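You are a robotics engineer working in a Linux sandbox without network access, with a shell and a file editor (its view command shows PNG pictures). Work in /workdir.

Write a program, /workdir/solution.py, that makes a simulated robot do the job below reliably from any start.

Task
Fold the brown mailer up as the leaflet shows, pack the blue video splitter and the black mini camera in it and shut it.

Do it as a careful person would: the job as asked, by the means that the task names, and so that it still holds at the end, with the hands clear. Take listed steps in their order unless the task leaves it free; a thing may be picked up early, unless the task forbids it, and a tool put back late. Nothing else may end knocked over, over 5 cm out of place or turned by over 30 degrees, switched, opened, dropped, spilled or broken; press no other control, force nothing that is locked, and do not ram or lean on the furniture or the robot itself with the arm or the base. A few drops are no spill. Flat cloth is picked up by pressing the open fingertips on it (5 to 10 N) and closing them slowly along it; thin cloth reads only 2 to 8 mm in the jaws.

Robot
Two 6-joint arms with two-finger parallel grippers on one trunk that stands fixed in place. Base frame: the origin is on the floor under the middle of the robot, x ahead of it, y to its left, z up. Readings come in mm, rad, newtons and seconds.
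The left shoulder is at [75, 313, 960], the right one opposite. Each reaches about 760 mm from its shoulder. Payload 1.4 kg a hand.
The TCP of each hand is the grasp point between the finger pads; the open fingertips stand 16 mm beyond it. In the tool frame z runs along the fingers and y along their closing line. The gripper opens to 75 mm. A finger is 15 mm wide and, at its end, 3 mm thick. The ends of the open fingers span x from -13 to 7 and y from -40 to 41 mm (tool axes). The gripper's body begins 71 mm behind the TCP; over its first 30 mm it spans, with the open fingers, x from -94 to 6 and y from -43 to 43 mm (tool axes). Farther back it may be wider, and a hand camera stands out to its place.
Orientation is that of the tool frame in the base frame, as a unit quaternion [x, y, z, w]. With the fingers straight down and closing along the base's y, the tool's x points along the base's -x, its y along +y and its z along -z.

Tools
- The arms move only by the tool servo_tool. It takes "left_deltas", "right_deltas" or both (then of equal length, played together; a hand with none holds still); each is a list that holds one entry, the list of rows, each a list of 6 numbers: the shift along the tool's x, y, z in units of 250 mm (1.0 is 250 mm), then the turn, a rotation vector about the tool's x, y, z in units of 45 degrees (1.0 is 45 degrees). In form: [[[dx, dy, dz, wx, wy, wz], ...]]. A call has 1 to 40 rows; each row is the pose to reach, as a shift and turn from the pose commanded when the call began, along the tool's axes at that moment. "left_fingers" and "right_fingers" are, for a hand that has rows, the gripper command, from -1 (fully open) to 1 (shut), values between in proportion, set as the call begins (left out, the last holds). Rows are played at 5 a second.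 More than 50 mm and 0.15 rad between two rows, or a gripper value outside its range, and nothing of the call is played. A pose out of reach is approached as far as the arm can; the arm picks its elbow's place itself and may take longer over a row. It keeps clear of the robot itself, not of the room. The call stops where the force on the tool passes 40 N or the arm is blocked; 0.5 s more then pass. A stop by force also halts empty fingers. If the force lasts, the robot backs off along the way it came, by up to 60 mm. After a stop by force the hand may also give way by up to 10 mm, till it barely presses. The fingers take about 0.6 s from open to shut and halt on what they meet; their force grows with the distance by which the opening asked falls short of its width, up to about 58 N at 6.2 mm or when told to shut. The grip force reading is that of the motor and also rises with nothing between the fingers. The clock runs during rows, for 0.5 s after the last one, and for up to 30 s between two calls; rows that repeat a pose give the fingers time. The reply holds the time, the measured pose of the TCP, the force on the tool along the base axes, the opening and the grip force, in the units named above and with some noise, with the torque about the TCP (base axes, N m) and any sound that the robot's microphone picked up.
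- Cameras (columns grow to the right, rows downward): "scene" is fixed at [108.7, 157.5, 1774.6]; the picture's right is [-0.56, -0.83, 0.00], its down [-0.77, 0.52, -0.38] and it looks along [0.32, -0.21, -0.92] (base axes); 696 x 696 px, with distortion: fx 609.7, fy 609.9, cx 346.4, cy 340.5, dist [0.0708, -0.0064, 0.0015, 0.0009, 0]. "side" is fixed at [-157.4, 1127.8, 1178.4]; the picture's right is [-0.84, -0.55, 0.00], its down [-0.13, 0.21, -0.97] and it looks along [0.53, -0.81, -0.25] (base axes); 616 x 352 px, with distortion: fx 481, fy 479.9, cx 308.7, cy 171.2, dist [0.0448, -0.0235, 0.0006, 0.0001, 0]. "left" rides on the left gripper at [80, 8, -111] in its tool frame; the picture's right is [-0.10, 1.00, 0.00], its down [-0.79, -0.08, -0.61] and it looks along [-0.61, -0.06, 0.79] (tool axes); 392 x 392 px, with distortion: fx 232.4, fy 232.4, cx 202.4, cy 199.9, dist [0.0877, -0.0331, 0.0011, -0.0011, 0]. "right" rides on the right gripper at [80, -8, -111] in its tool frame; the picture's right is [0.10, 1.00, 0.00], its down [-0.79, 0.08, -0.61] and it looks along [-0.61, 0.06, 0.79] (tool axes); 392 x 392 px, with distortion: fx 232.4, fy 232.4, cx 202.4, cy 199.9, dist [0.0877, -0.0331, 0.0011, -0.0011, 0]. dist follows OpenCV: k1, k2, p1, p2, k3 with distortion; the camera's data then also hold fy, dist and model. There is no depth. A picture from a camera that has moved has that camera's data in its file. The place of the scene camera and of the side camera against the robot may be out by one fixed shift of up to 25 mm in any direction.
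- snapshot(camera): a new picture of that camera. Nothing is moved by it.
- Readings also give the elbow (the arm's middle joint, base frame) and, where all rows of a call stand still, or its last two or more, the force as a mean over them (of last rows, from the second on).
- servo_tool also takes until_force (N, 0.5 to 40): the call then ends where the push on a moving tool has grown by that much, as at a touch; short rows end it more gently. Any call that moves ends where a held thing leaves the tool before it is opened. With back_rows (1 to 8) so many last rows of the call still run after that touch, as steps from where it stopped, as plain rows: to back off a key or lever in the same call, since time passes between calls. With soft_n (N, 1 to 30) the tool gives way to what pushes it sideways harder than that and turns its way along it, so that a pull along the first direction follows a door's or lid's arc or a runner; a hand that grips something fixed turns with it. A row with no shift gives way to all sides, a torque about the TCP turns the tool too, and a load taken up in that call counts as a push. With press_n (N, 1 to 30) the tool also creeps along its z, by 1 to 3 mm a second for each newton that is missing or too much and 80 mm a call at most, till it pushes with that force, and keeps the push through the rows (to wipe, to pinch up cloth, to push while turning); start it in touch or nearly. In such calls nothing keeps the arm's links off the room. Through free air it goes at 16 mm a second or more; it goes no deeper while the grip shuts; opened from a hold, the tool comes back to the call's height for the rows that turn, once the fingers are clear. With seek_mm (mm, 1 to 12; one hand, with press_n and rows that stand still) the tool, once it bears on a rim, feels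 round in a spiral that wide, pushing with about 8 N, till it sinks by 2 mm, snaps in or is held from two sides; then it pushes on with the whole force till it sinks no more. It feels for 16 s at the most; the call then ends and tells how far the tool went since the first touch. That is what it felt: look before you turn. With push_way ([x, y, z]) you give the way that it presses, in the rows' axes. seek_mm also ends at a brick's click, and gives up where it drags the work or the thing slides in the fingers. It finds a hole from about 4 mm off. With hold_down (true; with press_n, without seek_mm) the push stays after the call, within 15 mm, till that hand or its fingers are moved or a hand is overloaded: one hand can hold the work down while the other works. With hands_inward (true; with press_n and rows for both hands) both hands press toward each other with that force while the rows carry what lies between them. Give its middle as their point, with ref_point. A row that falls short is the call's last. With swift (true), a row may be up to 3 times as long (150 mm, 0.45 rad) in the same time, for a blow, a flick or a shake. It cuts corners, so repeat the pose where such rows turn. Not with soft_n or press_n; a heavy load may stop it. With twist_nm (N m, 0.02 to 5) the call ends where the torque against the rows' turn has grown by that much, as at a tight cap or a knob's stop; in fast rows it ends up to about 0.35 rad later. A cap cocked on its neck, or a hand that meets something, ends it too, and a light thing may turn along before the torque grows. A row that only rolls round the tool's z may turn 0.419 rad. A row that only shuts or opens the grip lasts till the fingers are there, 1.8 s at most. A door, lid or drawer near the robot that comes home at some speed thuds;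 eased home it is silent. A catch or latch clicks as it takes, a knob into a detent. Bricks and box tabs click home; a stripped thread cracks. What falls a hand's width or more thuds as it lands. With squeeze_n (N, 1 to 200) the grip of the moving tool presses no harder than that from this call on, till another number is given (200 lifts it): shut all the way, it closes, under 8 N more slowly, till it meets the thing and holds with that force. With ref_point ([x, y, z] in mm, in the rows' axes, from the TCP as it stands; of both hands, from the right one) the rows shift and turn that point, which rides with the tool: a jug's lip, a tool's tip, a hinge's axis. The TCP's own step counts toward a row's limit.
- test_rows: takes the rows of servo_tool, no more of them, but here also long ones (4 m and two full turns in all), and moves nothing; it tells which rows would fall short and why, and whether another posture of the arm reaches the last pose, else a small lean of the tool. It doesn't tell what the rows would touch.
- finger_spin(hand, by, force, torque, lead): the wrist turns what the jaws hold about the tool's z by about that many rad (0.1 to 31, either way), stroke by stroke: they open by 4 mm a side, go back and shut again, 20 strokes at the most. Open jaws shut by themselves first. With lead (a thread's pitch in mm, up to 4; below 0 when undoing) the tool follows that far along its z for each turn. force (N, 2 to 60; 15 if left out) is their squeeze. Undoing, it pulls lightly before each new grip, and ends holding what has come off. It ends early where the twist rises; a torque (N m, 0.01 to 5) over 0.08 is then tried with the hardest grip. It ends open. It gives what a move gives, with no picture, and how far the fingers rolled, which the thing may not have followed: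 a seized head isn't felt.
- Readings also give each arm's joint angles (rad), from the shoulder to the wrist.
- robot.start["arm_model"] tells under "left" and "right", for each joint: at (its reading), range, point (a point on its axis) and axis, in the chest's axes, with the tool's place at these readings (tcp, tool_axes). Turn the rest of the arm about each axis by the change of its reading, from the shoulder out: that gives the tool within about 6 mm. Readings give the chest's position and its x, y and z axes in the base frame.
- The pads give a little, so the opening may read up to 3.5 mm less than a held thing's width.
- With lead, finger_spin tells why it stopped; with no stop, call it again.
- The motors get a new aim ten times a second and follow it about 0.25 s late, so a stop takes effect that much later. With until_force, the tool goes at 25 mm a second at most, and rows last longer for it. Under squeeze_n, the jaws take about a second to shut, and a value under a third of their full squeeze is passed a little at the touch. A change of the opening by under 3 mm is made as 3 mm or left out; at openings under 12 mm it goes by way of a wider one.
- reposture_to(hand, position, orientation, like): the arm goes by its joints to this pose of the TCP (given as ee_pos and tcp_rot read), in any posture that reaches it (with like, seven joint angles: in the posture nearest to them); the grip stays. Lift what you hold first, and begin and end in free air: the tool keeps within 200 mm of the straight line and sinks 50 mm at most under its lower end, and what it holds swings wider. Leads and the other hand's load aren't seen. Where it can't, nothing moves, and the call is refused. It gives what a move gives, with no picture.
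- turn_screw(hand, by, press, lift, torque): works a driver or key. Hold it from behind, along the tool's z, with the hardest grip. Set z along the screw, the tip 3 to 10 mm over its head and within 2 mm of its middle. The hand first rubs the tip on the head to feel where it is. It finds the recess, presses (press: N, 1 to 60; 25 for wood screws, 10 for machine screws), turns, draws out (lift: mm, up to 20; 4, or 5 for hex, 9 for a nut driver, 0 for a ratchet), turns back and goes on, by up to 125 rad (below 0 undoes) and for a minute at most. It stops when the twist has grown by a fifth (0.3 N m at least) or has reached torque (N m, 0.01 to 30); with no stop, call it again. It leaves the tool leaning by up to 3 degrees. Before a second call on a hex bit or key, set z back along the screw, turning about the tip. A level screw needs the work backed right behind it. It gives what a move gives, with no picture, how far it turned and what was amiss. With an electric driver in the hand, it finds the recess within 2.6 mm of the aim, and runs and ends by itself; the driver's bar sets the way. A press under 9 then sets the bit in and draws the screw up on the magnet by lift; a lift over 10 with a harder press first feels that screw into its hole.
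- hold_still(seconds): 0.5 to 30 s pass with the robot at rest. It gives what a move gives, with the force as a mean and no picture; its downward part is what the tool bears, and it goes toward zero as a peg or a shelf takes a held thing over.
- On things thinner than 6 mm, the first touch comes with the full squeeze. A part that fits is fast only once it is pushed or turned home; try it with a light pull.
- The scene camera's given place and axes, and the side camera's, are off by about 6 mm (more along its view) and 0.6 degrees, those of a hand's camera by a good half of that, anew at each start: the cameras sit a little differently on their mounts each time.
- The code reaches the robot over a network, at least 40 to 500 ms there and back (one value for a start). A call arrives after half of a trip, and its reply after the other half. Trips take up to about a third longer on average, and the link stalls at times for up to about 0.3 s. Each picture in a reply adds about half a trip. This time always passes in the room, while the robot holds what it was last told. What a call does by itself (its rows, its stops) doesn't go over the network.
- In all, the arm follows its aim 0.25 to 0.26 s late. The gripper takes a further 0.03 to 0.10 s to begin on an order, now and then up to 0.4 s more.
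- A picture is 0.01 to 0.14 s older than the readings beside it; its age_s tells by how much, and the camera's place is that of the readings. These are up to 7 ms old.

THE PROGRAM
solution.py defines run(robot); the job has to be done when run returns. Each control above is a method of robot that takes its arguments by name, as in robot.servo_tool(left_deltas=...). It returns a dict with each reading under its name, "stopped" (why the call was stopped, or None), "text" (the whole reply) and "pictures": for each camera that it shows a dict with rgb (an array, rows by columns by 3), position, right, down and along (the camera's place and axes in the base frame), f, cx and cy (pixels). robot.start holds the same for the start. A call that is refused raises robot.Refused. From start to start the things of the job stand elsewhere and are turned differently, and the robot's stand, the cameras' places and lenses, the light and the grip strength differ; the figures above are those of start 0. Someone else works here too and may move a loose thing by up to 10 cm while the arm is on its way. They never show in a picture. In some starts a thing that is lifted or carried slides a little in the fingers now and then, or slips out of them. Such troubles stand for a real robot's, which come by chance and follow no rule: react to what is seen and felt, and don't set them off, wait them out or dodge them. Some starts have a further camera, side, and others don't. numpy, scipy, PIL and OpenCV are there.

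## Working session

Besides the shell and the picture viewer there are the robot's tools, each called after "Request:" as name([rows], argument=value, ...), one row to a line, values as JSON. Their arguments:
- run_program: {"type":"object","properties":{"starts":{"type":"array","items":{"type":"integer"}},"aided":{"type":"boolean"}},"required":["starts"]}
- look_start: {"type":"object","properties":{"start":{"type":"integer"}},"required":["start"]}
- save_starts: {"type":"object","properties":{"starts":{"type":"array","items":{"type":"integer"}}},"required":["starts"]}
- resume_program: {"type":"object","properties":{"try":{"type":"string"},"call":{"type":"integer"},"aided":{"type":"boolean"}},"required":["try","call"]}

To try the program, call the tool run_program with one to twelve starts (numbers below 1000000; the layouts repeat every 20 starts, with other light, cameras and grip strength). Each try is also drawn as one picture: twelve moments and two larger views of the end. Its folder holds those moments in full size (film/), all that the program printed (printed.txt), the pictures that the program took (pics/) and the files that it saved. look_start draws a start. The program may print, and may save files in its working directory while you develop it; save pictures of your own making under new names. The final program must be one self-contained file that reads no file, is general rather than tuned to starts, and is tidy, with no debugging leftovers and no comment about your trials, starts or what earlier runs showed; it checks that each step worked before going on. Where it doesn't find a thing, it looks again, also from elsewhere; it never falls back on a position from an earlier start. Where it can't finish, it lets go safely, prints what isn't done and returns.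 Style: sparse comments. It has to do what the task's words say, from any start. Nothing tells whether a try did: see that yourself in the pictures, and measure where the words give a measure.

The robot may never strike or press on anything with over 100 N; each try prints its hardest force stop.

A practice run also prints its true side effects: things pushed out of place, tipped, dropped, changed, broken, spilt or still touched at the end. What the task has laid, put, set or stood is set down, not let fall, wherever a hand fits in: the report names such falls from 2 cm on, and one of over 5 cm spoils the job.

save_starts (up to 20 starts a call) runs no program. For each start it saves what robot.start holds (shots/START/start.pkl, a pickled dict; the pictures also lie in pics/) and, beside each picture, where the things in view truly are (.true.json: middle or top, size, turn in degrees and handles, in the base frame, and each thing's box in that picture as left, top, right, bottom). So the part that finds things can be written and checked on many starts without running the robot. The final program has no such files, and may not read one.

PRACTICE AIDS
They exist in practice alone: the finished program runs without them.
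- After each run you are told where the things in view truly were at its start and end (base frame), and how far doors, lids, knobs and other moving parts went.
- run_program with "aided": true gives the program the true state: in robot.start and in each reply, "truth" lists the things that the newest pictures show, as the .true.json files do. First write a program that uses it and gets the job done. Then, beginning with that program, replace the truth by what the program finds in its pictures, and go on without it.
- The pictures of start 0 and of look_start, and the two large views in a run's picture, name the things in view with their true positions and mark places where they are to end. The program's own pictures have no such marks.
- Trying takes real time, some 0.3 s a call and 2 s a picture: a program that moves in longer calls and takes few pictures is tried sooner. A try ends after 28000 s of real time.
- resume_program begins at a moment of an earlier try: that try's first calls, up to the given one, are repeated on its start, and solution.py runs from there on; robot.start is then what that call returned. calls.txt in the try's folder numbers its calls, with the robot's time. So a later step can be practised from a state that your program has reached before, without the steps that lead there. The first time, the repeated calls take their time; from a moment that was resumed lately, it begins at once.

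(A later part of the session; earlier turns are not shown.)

```bash
cd /workdir/dev; ls -la; cat p0_head.py p1_arm.py
```

```text
total 200
drwxr-xr-x 2 agent agent  4096 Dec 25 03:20 .
drwxr-xr-x 8 agent agent  4096 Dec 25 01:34 ..
-rw-r--r-- 1 agent agent   616 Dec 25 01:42 a.py
-rw-r--r-- 1 agent agent  3734 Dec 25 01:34 base0.py
-rw-r--r-- 1 agent agent    85 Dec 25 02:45 build.sh
-rw-r--r-- 1 agent agent  5216 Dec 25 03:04 dbg.py
-rw-r--r-- 1 agent agent  3467 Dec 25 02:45 dry.py
-rw-r--r-- 1 agent agent  1007 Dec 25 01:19 e1.py
-rw-r--r-- 1 agent agent  1003 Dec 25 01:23 e2.py
-rw-r--r-- 1 agent agent  1837 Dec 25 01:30 e3.py
-rw-r--r-- 1 agent agent  1097 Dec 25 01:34 e4.py
-rw-r--r-- 1 agent agent  1802 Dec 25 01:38 e5.py
-rw-r--r-- 1 agent agent  1710 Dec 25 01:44 e6.py
-rw-r--r-- 1 agent agent  3538 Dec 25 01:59 e7.py
-rw-r--r-- 1 agent agent  1078 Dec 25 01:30 kin.py
-rw-r--r-- 1 agent agent  1724 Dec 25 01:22 lib.py
-rw-r--r-- 1 agent agent   552 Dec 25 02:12 m1.py
-rw-r--r-- 1 agent agent  3839 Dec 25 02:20 m2.py
-rw-r--r-- 1 agent agent  1330 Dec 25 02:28 m3.py
-rw-r--r-- 1 agent agent  2514 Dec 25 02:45 m4.py
-rw-r--r-- 1 agent agent  1052 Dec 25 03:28 m5.py
-rw-r--r-- 1 agent agent  3705 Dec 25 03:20 m6.py
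-rw-r--r-- 1 agent agent   668 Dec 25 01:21 mont.py
-rw-r--r-- 1 agent agent   856 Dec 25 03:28 p0_head.py
-rw-r--r-- 1 agent agent  6912 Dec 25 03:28 p1_arm.py
-rw-r--r-- 1 agent agent 15780 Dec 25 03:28 p2_eye.py
-rw-r--r-- 1 agent agent  4687 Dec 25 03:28 p3_base.py
-rw-r--r-- 1 agent agent  9476 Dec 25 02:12 p3_job.py
-rw-r--r-- 1 agent agent  9476 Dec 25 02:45 p3_old.py
-rw-r--r-- 1 agent agent 10251 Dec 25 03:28 p4_fold.py
-rw-r--r-- 1 agent agent   964 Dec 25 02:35 t1.py
-rw-r--r-- 1 agent agent  1026 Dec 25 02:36 t2.py
-rw-r--r-- 1 agent agent  2854 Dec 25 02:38 t3.py
-rw-r--r-- 1 agent agent  1713 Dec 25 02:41 t4.py
-rw-r--r-- 1 agent agent  1539 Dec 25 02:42 t5.py
-rw-r--r-- 1 agent agent   879 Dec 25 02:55 t6.py
-rw-r--r-- 1 agent agent  1584 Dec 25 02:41 vt.py
-rw-r--r-- 1 agent agent  1582 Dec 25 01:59 x0.py
from collections import namedtuple

import cv2
import numpy as np
from scipy.optimize import least_squares
from scipy.spatial.transform import Rotation as Rot

HANDS = ('left', 'right')
SIGN = {'left': 1, 'right': -1}
DOWN = np.diag([-1., 1, -1])
TIP = np.array([0., 0, 16])
TABLE = 740.


class Failed(Exception):
    pass


def vec(*a):
    return np.array(a, float)


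def ex(w):
    return Rot.from_rotvec(w).as_matrix()


def rv(R):
    return Rot.from_matrix(R).as_rotvec()


def rx(a):
    c, s = np.cos(np.radians(a)), np.sin(np.radians(a))
    return np.array([[1, 0, 0], [0, c, -s], [0, s, c]])


def ry(a):
    c, s = np.cos(np.radians(a)), np.sin(np.radians(a))
    return np.array([[c, 0, s], [0, 1, 0], [-s, 0, c]])


def rz(a):
    c, s = np.cos(np.radians(a)), np.sin(np.radians(a))
    return np.array([[c, -s, 0], [s, c, 0], [0, 0, 1]])


# ---------------------------------------------------------------- arms

LOW = vec(-2.583, -1.536, 0.035, -1.536, 0.035, -2.059)
HIGH = vec(3.019, 2.059, 3.054, 1.536, 3.107, 2.059)
STIFF = vec(80, 80, 80, 10, 10, 10) * 1000           # N mm per rad
DEAD = np.radians([.25, .72, .48, .4, .3, .33])      # joint friction, as an angle
WRIST = vec(-44, 0, -166.3)


def fk(hand, q):
    """Fingertip, orientation, joint points and joint axes."""
    s, d = SIGN[hand], np.degrees(q)
    foot = vec(60, 300 * s, 960)
    R = rz(-s * d[0])
    across, shoulder = R[:, 1], foot + R @ (20, 0, 0)
    R = R @ ry(d[1])
    elbow = shoulder + R @ (0, 0, 264)
    R = R @ ry(d[2] - 90)
    knuckle = elbow + R @ (245, 0, 60)
    R = R @ ry(d[3] - 90)
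    wrist, fifth = knuckle + R @ (0, 0, -74), s * R[:, 0]
    R = R @ rx(s * (d[4] - 90)) @ rz(s * d[5])
    axes = np.array([(0, 0, -s), across, across, across, fifth, s * R[:, 2]])
    R = R @ DOWN
    return wrist + R @ (TIP - WRIST), R, np.array([foot, shoulder, elbow, knuckle, wrist, wrist]), axes


def ik(hand, tip, R):
    """Joint angles and how far they stay from their ends (rad)."""
    s = SIGN[hand]
    w = tip + R @ (WRIST - TIP) - (60, 300 * s, 960)
    azimuth = np.arctan2(w[1], w[0])
    M = rz(-np.degrees(azimuth)) @ R @ DOWN
    pitch, yaw, roll = np.arctan2(M[0, 2], M[2, 2]), -np.arcsin(np.clip(M[1, 2], -1, 1)), np.arctan2(M[1, 0], M[1, 1])
    x, z = np.hypot(w[0], w[1]) - 20 + 74 * np.sin(pitch), w[2] + 74 * np.cos(pitch)
    fore = np.hypot(245, 60)
    c = (x * x + z * z - 264 ** 2 - fore ** 2) / (2 * 264 * fore)
    bend = np.arccos(np.clip(c, -1, 1))
    q2 = np.arctan2(x, z) - np.arctan2(fore * np.sin(bend), 264 + fore * np.cos(bend))
    q3 = bend + np.arctan2(60, 245)
    q = vec(-s * azimuth, q2, q3, pitch + np.pi - q2 - q3, np.pi / 2 + s * yaw, s * roll)
    return q, min((q - LOW).min(), (HIGH - q).min(), (1 - c) * 5)


def jacobian(hand, q):
    tip, _, points, axes = fk(hand, q)
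    return np.c_[np.cross(axes, tip - points), axes].T


class Arm:
    """One arm: turns wanted fingertip poses and pushes into commands for its soft joints."""

    def __init__(self, hand, reply):
        self.hand, self.offset, self.slack = hand, np.zeros(6), np.zeros(3)
        self.read(reply)
        self.sync()
        self.lost = False

    def pose(self, q):
        tip, R = fk(self.hand, q + self.offset)[:2]
        return tip + self.slack, R

    def read(self, reply):
        R = Rot.from_quat(reply[self.hand + '_tcp_rot']).as_matrix()
        self.q = ik(self.hand, np.array(reply[self.hand + '_ee_pos']) + R @ TIP, R)[0]
        self.tip, self.R = self.pose(self.q)
        self.force = np.array(reply[self.hand + '_ft_force'], float)
        self.width = reply[self.hand + '_gripper_width']

    def sync(self):
        self.sent = fk(self.hand, self.q)[:2]
        self.aim = (self.tip, self.R, np.zeros(6))
        self.q_aim, self.drag, self.lost = self.q, np.zeros(6), True

    def anchor(self):
        """After a stop the command is unknown; hanging free, the arm shows where it is."""
        if self.lost and not self.aim[2].any() and self.tip[2] > TABLE + 80:
            self.sent, self.lost = fk(self.hand, self.q + DEAD * self.drag)[:2], False

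    def correct(self, error):
        self.offset, self.slack = np.radians(error[:6]), error[6:9].copy()
        self.tip, self.R = self.pose(self.q)
        self.aim = (*self.pose(self.q_aim), self.aim[2])

    def plan(self, way, step, turn):
        """Wanted (tip, R, push) for every row."""
        rows, (p0, R0, f0) = [], self.aim
        for p, R, f, *own in way:
            w, f = rv(R0.T @ R), np.r_[f, 0, 0, 0][:6]
            n = max(np.linalg.norm(p - p0) / (own[0] if own else step), np.linalg.norm(w) / turn,
                    np.linalg.norm((f - f0)[:3]) / 5, 1)
            n = int(np.ceil(n - 1e-3))
            rows += [(p0 + (p - p0) * k / n, R0 @ ex(w * k / n), f0 + (f - f0) * k / n) for k in range(1, n + 1)]
            p0, R0, f0 = p, R, f
        return rows

    def command(self, row):
        q = ik(self.hand, row[0] - self.slack, row[1])[0] - self.offset
        self.drag = np.clip(self.drag + (q - self.q_aim) / np.radians(.15), -1, 1)
        self.aim, self.q_aim = row, q
        q = q + DEAD * self.drag + jacobian(self.hand, q).T @ row[2] / STIFF
        return fk(self.hand, np.clip(q, LOW + .02, HIGH - .02))[:2]

    def delta(self, pose, since):
        (p, R), (p0, R0) = pose, since
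        return np.r_[R0.T @ (p - R @ TIP - p0 + R0 @ TIP) / 250, rv(R0.T @ R) / (np.pi / 4)]


class Body:
    def __init__(self, robot):
        self.robot, self.reply = robot, robot.start
        self.arm = {h: Arm(h, robot.start) for h in HANDS}
        self.heard = ''

    def take(self, reply):
        self.reply = reply
        for arm in self.arm.values():
            arm.read(reply)

    def move(self, ways, jaws=None, step=42, turn=.12, rest=0, **options):
        """Plays ways of (tip, R, push) for one hand or both; False if cut short."""
        ways = dict(ways)
        for h in jaws or {}:
            ways.setdefault(h, [self.arm[h].aim])
        rows = {h: self.arm[h].plan(way, step, turn) for h, way in ways.items()}
        count = max(map(len, rows.values())) + rest
        poses = {h: [self.arm[h].command(r[min(k, len(r) - 1)]) for k in range(count)] for h, r in rows.items()}
        played, last = [], {h: self.arm[h].sent for h in poses}
        for k in range(count):
            now = {h: poses[h][k] for h in poses}
            d = np.array([self.arm[h].delta(now[h], last[h]) for h in now])
            n = int(max(np.linalg.norm(d[:, :3], axis=1).max() / .19, np.linalg.norm(d[:, 3:], axis=1).max() / .18)) + 1
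            played += [{h: (last[h][0] + (now[h][0] - last[h][0]) * j / n,
                            last[h][1] @ ex(rv(last[h][1].T @ now[h][1]) * j / n)) for h in now} for j in range(1, n + 1)]
            last = now
        for k in range(0, len(played), 40):
            part, args = played[k:k + 40], dict(options)
            for h in poses:
                arm = self.arm[h]
                args[h + '_deltas'] = [[arm.delta(row[h], arm.sent).tolist() for row in part]]
                if jaws and h in jaws:
                    args[h + '_fingers'] = float(np.clip(1 - jaws[h] / 37.5, -1, 1))
                arm.sent = part[-1][h]
            self.take(self.robot.servo_tool(**args))
            self.heard += self.reply['text']
            if self.reply['stopped'] or 'out of reach' in self.reply['text']:
                for h in poses:
                    self.arm[h].sync()
                return False
        for h in poses:
            self.arm[h].anchor()
        return True

    def wait(self, seconds):
        self.take(self.robot.hold_still(seconds=seconds))

    def look(self, camera):
        return self.robot.snapshot(camera=camera)['pictures'][camera]
```

```bash
cd /workdir/dev; cat p2_eye.py p3_base.py
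```

```text
# ---------------------------------------------------------------- the mailer's shape

U, V, Z = np.eye(3)
CARD = 3.


def blank():
    """Each panel: parent, the way it lies from its crease, and its outline, which begins with that crease."""
    wall = lambda s: [(-105, 59 * s), (105, 59 * s), (105, 127 * s), (-105, 127 * s)]
    corner = [(92, 285), (89.5, 293.5), (84, 300), (75, 303)]
    panels = {'base': (None, V, [(-108.5, -59), (108.5, -59), (108.5, 59), (-108.5, 59)]),
              'front': ('base', -V, wall(-1)), 'back': ('base', V, wall(1)),
              'lid': ('back', V, [(-97, 127), (97, 127), (97, 241.3), (-97, 241.3)]),
              'flap': ('lid', V, [(-92, 241.3), (92, 241.3)] + corner + [(-u, v) for u, v in corner[::-1]])}
    for h, s in (('left', -1), ('right', 1)):
        put = lambda points, t=1: [(u * s, v * t) for u, v in points]
        ear = [(105, 125.5), (105, 62), (155, 62), (159, 66), (159, 110), (133, 124)]
        panels[h + ' front ear'] = ('front', s * U, put(ear, -1))
        panels[h + ' back ear'] = ('back', s * U, put(ear))
        panels[h + ' wing'] = ('lid', s * U, put([(97, 235), (97, 130), (112, 133), (128, 143), (143, 158.5), (156, 179), (156, 214)]))
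        panels[h + ' outer'] = ('base', s * U, put([(108.5, 59.4), (108.5, -59.4), (176.3, -59.4), (176.3, 59.4)]))
        panels[h + ' top'] = (h + ' outer', s * U, put([(176.3, 55), (176.3, -55), (183.1, -55), (183.1, 55)]))
        panels[h + ' inner'] = (h + ' top', s * U, put([(183.1, 55), (183.1, -55), (249.5, -54), (249.5, 54)]))
    return {k: (parent, way, np.array([(u, v, CARD / 2) for u, v in outline])) for k, (parent, way, outline) in panels.items()}


PANELS = blank()
NAMES = list(PANELS)
SLOTS = [np.array([(s * u, t * v, CARD / 2) for u, v in ((99.5, 20), (104, 20), (104, 43), (99.5, 43))])
         for s in (-1, 1) for t in (-1, 1)]


def hinged(folds):
    """Turn and shift of each panel from its place in the flat blank."""
    poses = {}
    for a, (name, (parent, way, outline)) in zip(folds, PANELS.items()):
        R, t = poses[parent] if parent else (np.eye(3), np.zeros(3))
        fold = rx(a * way[1]) if way[1] else ry(-a * way[0])
        poses[name] = R @ fold, t + R @ (outline[0] - fold @ outline[0])
    return np.array([p[0] for p in poses.values()]), np.array([p[1] for p in poses.values()])


def sides(outline):
    """Start, end and outward normal of each side of a convex outline."""
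    a, b = outline, np.roll(outline, -1, 0)
    n = np.cross(b - a, Z) / np.linalg.norm(b - a, axis=1)[:, None]
    return a, b, n * np.sign(((a - outline.mean(0)) * n).sum(1))[:, None]


def inside(outline, points, margin=0.):
    a, _, n = sides(outline)
    return (points @ n.T - (a * n).sum(1)).max(-1) < margin


def marks(gap=5.):
    """Points along all edges: panel, place, outward normal, and the panel that folds there (-1 on a cut edge)."""
    rows = []
    for k, (name, (parent, _, outline)) in enumerate(PANELS.items()):
        for shape, sign in [(outline, 1)] + [(slot, -1) for slot in SLOTS if not parent]:
            for a, b, n in zip(*sides(shape)):
                count = round(np.linalg.norm(b - a) / gap)
                for p in a + (b - a) * (np.arange(count)[:, None] + .5) / max(count, 1):
                    joined = [j for j, other in enumerate(PANELS.values()) if j != k and inside(other[2], p + .5 * n)]
                    if not (name == 'front' and abs(p[0]) < 12 and p[1] < -100):
                        rows.append((k, p, sign * n, max(k, joined[0]) if joined else -1))
    return [np.array(column) for column in zip(*rows)]


OWNER, PLACE, OUTWARD, CREASE = marks()


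# ---------------------------------------------------------------- seeing

class View:
    """A picture and the camera that took it."""

    def __init__(self, picture):
        self.eye = np.array(picture['position'], float)
        self.axes = Rot.from_matrix(np.array([picture[k] for k in ('right', 'down', 'along')]).T).as_matrix()
        self.focal, self.middle = vec(picture['f'], picture.get('fy', picture['f'])), vec(picture['cx'], picture['cy'])
        self.dist = np.array(picture.get('dist', [0] * 5), float)
        self.rgb = cv2.GaussianBlur(picture['rgb'].astype(np.float32), (0, 0), .7)
        self.size = vec(*self.rgb.shape[1::-1])
        self.light = np.log(self.rgb.mean(2) + 8)
        self.warm = np.log((self.rgb[..., 0] + 8) / (self.rgb[..., 2] + 8))
        top = self.rgb.max(2)
        self.dark = top < .3 * np.percentile(top, 92)
        solid = cv2.morphologyEx(self.dark.astype(np.uint8), cv2.MORPH_OPEN, np.ones((7, 7)))
        self.hidden = cv2.dilate(solid, np.ones((9, 9))).astype(np.float32)
        self.tone = np.percentile(self.warm[self.hidden == 0], 85)

    def project(self, points, eye=None, axes=None):
        d = (points - (self.eye if eye is None else eye)) @ (self.axes if axes is None else axes)
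        depth = np.maximum(d[..., 2], .3 * np.linalg.norm(d, axis=-1))
        x, y = d[..., 0] / depth, d[..., 1] / depth
        k1, k2, p1, p2 = self.dist[:4]
        r = np.minimum(x * x + y * y, 1.8)
        s = 1 + k1 * r + k2 * r * r
        return self.middle + self.focal * np.stack([x * s + 2 * p1 * x * y + p2 * (r + 2 * x * x),
                                                    y * s + p1 * (r + 2 * y * y) + 2 * p2 * x * y], -1)

    def sample(self, image, pixels, border=0):
        p = pixels.astype(np.float32)
        return cv2.remap(image, p[..., 0], p[..., 1], cv2.INTER_LINEAR, borderValue=border)

    def fingertip(self, guess):
        x, y = int(guess[0]) - 16, int(guess[1]) - 14
        patch = cv2.resize(self.rgb[y:y + 36, x:x + 33].max(2), None, fx=4, fy=4, interpolation=cv2.INTER_CUBIC)
        mask = (patch < np.percentile(patch, (8, 70)).mean()).astype(np.uint8)
        mask = cv2.morphologyEx(mask, cv2.MORPH_OPEN, cv2.getStructuringElement(cv2.MORPH_ELLIPSE, (13, 13)))
        count, label = cv2.connectedComponents(mask)
        rows, columns = np.nonzero(label == np.bincount(label[-1], minlength=count + 1)[1:].argmax() + 1)
        near = (rows > rows.min(initial=999) + 4) & (rows < rows.min(initial=999) + 16)
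        return vec(x + (columns[near].mean() + .5) / 4 - .5, y + rows.min() / 4 - .5) if near.any() else vec(0, 0)

    def edges(self, folds, eye, axes):
        """The marks in sight from eye, in the mailer's frame, and what lies round each."""
        R, t = hinged(folds)
        face = np.sign(((eye - t) * R[:, :, 2]).sum(1) - CARD / 2)
        flat = PLACE + Z * CARD / 2 * face[OWNER, None]
        points = np.einsum('nij,nj->ni', R[OWNER], flat) + t[OWNER]
        outward = np.einsum('nij,nj->ni', R[OWNER], OUTWARD)
        sight = points - eye
        far = np.linalg.norm(sight, axis=1)
        pixels = self.project(points, eye, axes)
        k = np.flatnonzero((np.abs(np.r_[folds, 90])[CREASE] > 35) & (np.abs((sight * R[OWNER, :, 2]).sum(1)) > .1 * far)
                           & ((pixels > 4) & (pixels < self.size - 5)).all(1))
        covered, backed = np.zeros((2, len(k)), bool)
        rays = np.array([sight[k] + 2.5 * outward[k], sight[k] - 2.5 * outward[k]])
        for j, (_, _, outline) in enumerate(PANELS.values()):
            origin, way = (eye - t[j]) @ R[j], rays @ R[j]
            s = (CARD / 2 - origin[2]) / np.where(np.abs(way[..., 2]) < 1e-6, 1e-6, way[..., 2])
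            hit = inside(outline, origin + s[..., None] * way) & (OWNER[k] != j) & (s > 0)
            covered |= hit[1] & (s[1] < 1) | hit[0] & (s[0] < 1 - 8 / far[k])
            backed |= hit[0]
        k, backed = k[~covered], backed[~covered]
        along = self.project(points[k] + np.cross(R[OWNER[k], :, 2], outward[k]), eye, axes) - pixels[k]
        normal = along[:, ::-1] * (1, -1) / (np.linalg.norm(along, axis=1)[:, None] + 1e-9)
        normal *= np.sign(((self.project(points[k] + outward[k], eye, axes) - pixels[k]) * normal).sum(1))[:, None]
        cut = (CREASE[k] < 0) & ((sight[k] * outward[k]).sum(1) < -.15 * far[k])
        return Edges(k, flat[k], points[k], pixels[k], normal, backed, cut)

    def response(self, edges, span):
        """How much each place along each mark's normal looks like the end of a card face."""
        steps = np.arange(-span - 2, span + 2.1, .5)
        line = edges.pixels[:, None] + steps[:, None] * edges.normal[:, None]
        side = edges.normal[:, None, ::-1] * (1, -1)
        light, warm = (sum(self.sample(image, line + k * side) for k in (-1.2, 0, 1.2)) / 3 for image in (self.light, self.warm))
        dim, pale = light[:, 1:-7] - light[:, 7:-1], warm[:, 1:-7] - warm[:, 7:-1]
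        brown = np.clip((np.maximum(warm[:, :-8], warm[:, 1:-7]) - self.tone + .42) / .2, 0, 1)
        value = np.where(edges.cut[:, None], np.maximum(dim, 0) / .5 + pale / .6,
                         np.where(edges.backed[:, None], np.abs(dim) / .25, pale / .3))
        clear = self.sample(self.hidden, line, 1) < .1
        clear = clear[:, :-8] & clear[:, 8:]
        return steps[4:-4], np.tanh(np.maximum(value, 0)) * brown * clear, clear


Edges = namedtuple('Edges', 'number flat points pixels normal backed cut')
POSE, FOLDS = slice(0, 3), slice(33, 33 + len(NAMES))
ERRORS = {'scene': slice(3, 9), 'left': slice(9, 21), 'right': slice(21, 33)}
SLACK = vec(1.5, 1.5, 1.5, .4, .4, .4)


class Belief:
    """The mailer's place and folds, and the errors of the scene camera and the arms, with their covariance."""

    def __init__(self):
        arm = np.r_[.8, 1.2, 1.5, 2.2, 1.8, 2.5, SLACK]
        self.P = np.diag(np.r_[9, 9, 3, 14, 14, 16, .8, .8, .8, arm, arm, np.full(len(NAMES), .1)] ** 2)
        self.x = np.zeros(len(self.P))
        self.mount = {h: vec(80, 8 * SIGN[h], -111) for h in HANDS}

    def frame(self, x=None):
        x = self.x if x is None else x
        return vec(x[0], x[1], TABLE), rz(x[2])

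    def fold(self, name):
        return self.x[FOLDS][NAMES.index(name)]

    def expect(self, folds, doubt=6):
        for name, angle in folds.items():
            self.reset(FOLDS.start + NAMES.index(name), angle, doubt)

    def reset(self, k, value, doubt):
        self.x[k], self.P[k], self.P[:, k] = value, 0, 0
        self.P[k, k] = np.diag(doubt ** 2) if isinstance(k, slice) else doubt ** 2

    def stir(self, shift, turn):
        self.P[POSE, POSE] += np.diag(vec(shift, shift, turn) ** 2)

    def camera(self, view, name, q, x):
        """The camera's place and axes in the base frame."""
        error = x[ERRORS[name]]
        tilt = ex(np.radians(error[-3:]))
        if name == 'scene':
            return view.eye + error[:3], tilt @ view.axes
        tip, R = fk(name, q + np.radians(error[:6]))[:2]
        return tip + error[6:9] + tilt @ R @ (self.mount[name] - TIP), tilt @ R @ fk(name, q)[1].T @ view.axes

    def relative(self, view, name, q, x):
        (origin, turn), (eye, axes) = self.frame(x), self.camera(view, name, q, x)
        return turn.T @ (eye - origin), turn.T @ axes

    def gauge(self, view, h, q, width):
        """Finds where a hand's camera sits from its open fingertips."""
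        axes = fk(h, q)[1].T @ view.axes
        tips = np.array([(6.6, s * (width / 2 + 1.9), 16) for s in (-1, 1)])
        seen = np.array([view.fingertip(p) for p in view.project(tips, self.mount[h], axes)])
        found = least_squares(lambda eye: (view.project(tips, eye, axes) - seen).ravel(), self.mount[h])
        good = np.abs(found.fun).max() < 1 and np.linalg.norm(found.x - self.mount[h]) < 14
        if good:
            self.mount[h] = found.x
        return good

    def match(self, view, name, q, x):
        """Fits the edges from the guess x: the state, its covariance, and which marks were found and which in the open."""
        used = np.r_[POSE, ERRORS[name], FOLDS]
        prior, P = np.linalg.inv(self.P), self.P

        def image(x, edges):
            R, t = hinged(x[FOLDS])
            k = OWNER[edges.number]
            return view.project(np.einsum('nij,nj->ni', R[k], edges.flat) + t[k], *self.relative(view, name, q, x))

        for share in (1, .55, .3, .15, .08):
            edges = view.edges(x[FOLDS], *self.relative(view, name, q, x))
            if len(edges.number) < 12:
                return self.x, self.P, edges.number[:0], edges.number
            J = np.zeros((len(edges.number), len(x)))
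            for k in used:
                J[:, k] = ((image(x + np.eye(len(x))[k] * .01, edges) - edges.pixels) * edges.normal).sum(1) * 100
            doubt = np.clip(np.sqrt(((J @ self.P) * J).sum(1)), 0, 14) * share
            steps, value, clear = view.response(edges, int(2 * doubt.max()) + 3)
            move = np.zeros(len(x))
            for narrow in (1.2, .9, .7, .55, .45):
                width = np.hypot(doubt * narrow, 1.1)
                like = value ** 3 * np.exp(-.5 * ((steps - (J @ move)[:, None]) / width[:, None]) ** 2)
                total = like.sum(1)
                weight = .3 * total / (total + .25) / (1.8 + .15 * width ** 2)
                P = np.linalg.inv(prior + J.T @ (J * weight[:, None]))
                move = P @ (J.T @ (weight * (like * steps).sum(1) / (total + 1e-9)) + prior @ (self.x - x))
            x = x + move
        near = np.abs(steps - (J @ move)[:, None]) <= 1.5
        return x, P, edges.number[(value * near).max(1) > .35], edges.number[(clear & near).any(1)]

    def sweep(self, view, name, q, shift, turn, best=3):
        """The likeliest places of the mailer within this shift and turn of the believed one."""
        edges = view.edges(self.x[FOLDS], *self.relative(view, name, q, self.x))
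        keep = np.flatnonzero(~edges.backed)
        keep = keep[::len(keep) // 130 + 1]
        if len(keep) < 10:
            return []
        eye, axes = self.camera(view, name, q, self.x)
        step = max(shift / 22, 3)
        scale = view.focal[0] / np.linalg.norm(eye - self.frame()[0]) * step
        warm = cv2.GaussianBlur(np.clip(view.warm, view.tone - .4, view.tone), (0, 0), max(scale * .5, 1))
        grid = np.arange(-shift, shift + 1, step)
        shifts = np.stack(np.meshgrid(grid, grid, [0]), -1).reshape(-1, 3)
        guesses = []
        for a in np.arange(-turn, turn + .1, step / 2.5):
            points = edges.points[keep] @ rz(self.x[2] + a).T + self.frame()[0]
            pixels = view.project(points + shifts[:, None], eye, axes)
            c, s = np.cos(np.radians(a)), np.sin(np.radians(a))
            across = edges.normal[keep] @ vec((c, -s), (s, c)) * (scale * .8 + 1)
            step_down = view.sample(warm, pixels - across) - view.sample(warm, pixels + across)
            score = (np.clip(step_down, -.1, .3) * (view.sample(view.hidden, pixels, 1) < .5)).sum(1)
            guesses.append((score.max(), *shifts[score.argmax(), :2], a))
        chosen = []
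        for _, *move in sorted(guesses, reverse=True):
            if all(np.abs((np.array(move) - other) * (1, 1, 2.5)).max() > 2.5 * step for other in chosen):
                chosen.append(np.array(move))
        return [self.x + np.r_[move, np.zeros(len(self.x) - 3)] for move in chosen[:best]]

    def scan(self, view, name, q, x, panel, angles):
        """The angle of this panel's fold that explains the picture best, and by what lead over distant ones."""
        x, seat, scores = x.copy(), self.relative(view, name, q, x), []
        for x[FOLDS.start + NAMES.index(panel)] in angles:
            edges = view.edges(x[FOLDS], *seat)
            _, value, clear = view.response(edges, 2) if len(edges.number) else (0, np.zeros((0, 1)), np.zeros((0, 1)))
            scores.append((value.max(1) - .35 * clear.any(1)).sum())
        best = np.argmax(scores)
        return angles[best], scores[best] - max(np.array(scores)[np.abs(angles - angles[best]) > 14], default=0)


# ---------------------------------------------------------------- looking and moving in the mailer's frame

SIDE = {'left': -1, 'right': 1}
OTHER = {'left': 'right', 'right': 'left'}
NONE = np.zeros(3)


def stance(h, yaw=0, front=0, out=0):
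    """Hand orientation in the mailer's frame: camera turned outward, hand leaning to the front and outward."""
    s = SIDE[h]
    return ry(s * out) @ rx(front) @ rz(s * yaw - 90) @ np.diag([1., -1, -1])


def spoke(way, angle):
    return way * np.cos(np.radians(angle)) + Z * np.sin(np.radians(angle))


class Worker:
    def __init__(self, robot):
        self.body, self.belief = Body(robot), Belief()
        self.arm = self.body.arm

    def world(self, p, O, f=NONE, *own):
        origin, turn = self.belief.frame()
        return (origin + turn @ np.array(p, float), turn @ O, (np.reshape(f, (-1, 3)) @ turn.T).ravel(), *own)

    def local(self, p):
        origin, turn = self.belief.frame()
        return (p - origin) @ turn

    def tip(self, h):
        return self.local(self.arm[h].tip)

    def aim(self, h):
        return self.local(self.arm[h].aim[0]), self.belief.frame()[1].T @ self.arm[h].aim[1]

    def go(self, ways, jaws=None, **options):
        return self.body.move({h: [self.world(*w) for w in way] for h, way in ways.items()}, jaws, **options)

    def lean(self, h, points, yaw=0, out=0, least=0):
        """The least lean to the front at which the hand reaches all these points."""
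        margin = lambda front: min(ik(h, *self.world(p, stance(h, yaw, front, out))[:2])[1] for p in points)
        leans = range(least, 56, 4)
        return next((a for a in leans if margin(a) > .12), max(leans, key=margin))

    def up(self, h, z=100):
        p, O = self.aim(h)
        return [((p[0], p[1], max(z, p[2])), O)]

    def see(self, name, shift=0, turn=0, view=None):
        """Takes a picture and fits the mailer to it, allowing for this much shift and turn."""
        belief = self.belief
        view = view or View(self.body.look(name))
        q = self.arm[name].q if name in HANDS else None
        if name in HANDS:
            belief.reset(slice(ERRORS[name].stop - 6, ERRORS[name].stop), 0, SLACK)
        belief.stir(min(shift, 6) + .5, min(turn, 3) + .3)
        good = lambda fit: len(fit[2]) > max(30, .55 * len(fit[3]))
        fit = belief.match(view, name, q, belief.x)
        if not good(fit) or shift > 6:
            kept, spread = belief.x, belief.P.copy()
            belief.stir(8, 3)
            for guess in belief.sweep(view, name, q, max(shift, 40), max(turn, 14)):
                belief.x = guess
                fit = max(fit, belief.match(view, name, q, guess), key=lambda f: len(f[2]) - 8 * (f is not fit))
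            belief.x, belief.P = kept, spread
        self.last = (view, name, q, fit)
        if good(fit):
            belief.x, belief.P = fit[:2]
            for h in HANDS:
                self.arm[h].correct(belief.x[ERRORS[h]])
        return good(fit)

    def measure(self, name, panel, low, high):
        """The angle of a fold that may lie anywhere in this range."""
        belief, view = self.belief, View(self.body.look(name))
        self.see(name, 5, 2, view)
        q = self.arm[name].q if name in HANDS else None
        angle, self.lead = belief.scan(view, name, q, belief.x, panel, np.arange(low, high + 1, 3.))
        belief.expect({panel: angle}, 3)
        self.see(name, view=view)
        return belief.fold(panel)

    def survey(self):
        spot = lambda x, y, z=1000: (vec(x, y, z), DOWN, NONE)
        self.body.move({h: [spot(min(arm.tip[0], 250), arm.tip[1]), spot(235, 290 * SIGN[h])] for h, arm in self.arm.items()},
                       {h: 75 for h in HANDS})
        self.belief.reset(POSE, (370, 0, -90), vec(30, 30, 5))
        if not self.see('scene', 180, 60):
            raise Failed('the mailer was not found')
        for h in HANDS:
            s = SIDE[h]
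            self.body.move({h: [spot(250, 200 * SIGN[h])]})
            O = stance(h, 0, self.lean(h, [(85 * s, 15, 150)]), 0)
            self.go({h: [((85 * s, 15, 150), O)]}, rest=1)
            view = View(self.body.look(h))
            self.belief.gauge(view, h, self.arm[h].q, self.arm[h].width)
            self.see(h, view=view)
            if h == 'left':
                self.go({h: [((-150, 30, 150), stance(h, 0, 10, 5))]})

    def rise(self, *hands, z=110):
        low = [h for h in hands if self.aim(h)[0][2] < z - 30]
        if low:
            self.go({h: self.up(h, z) for h in low})

    def pressing(self, u, v, O, force):
        return [((u, v, 100), O), ((u, v, 22), O), ((u, v, 6), O, NONE, 8), ((u, v, 3), O, -force * Z, 8)]
```

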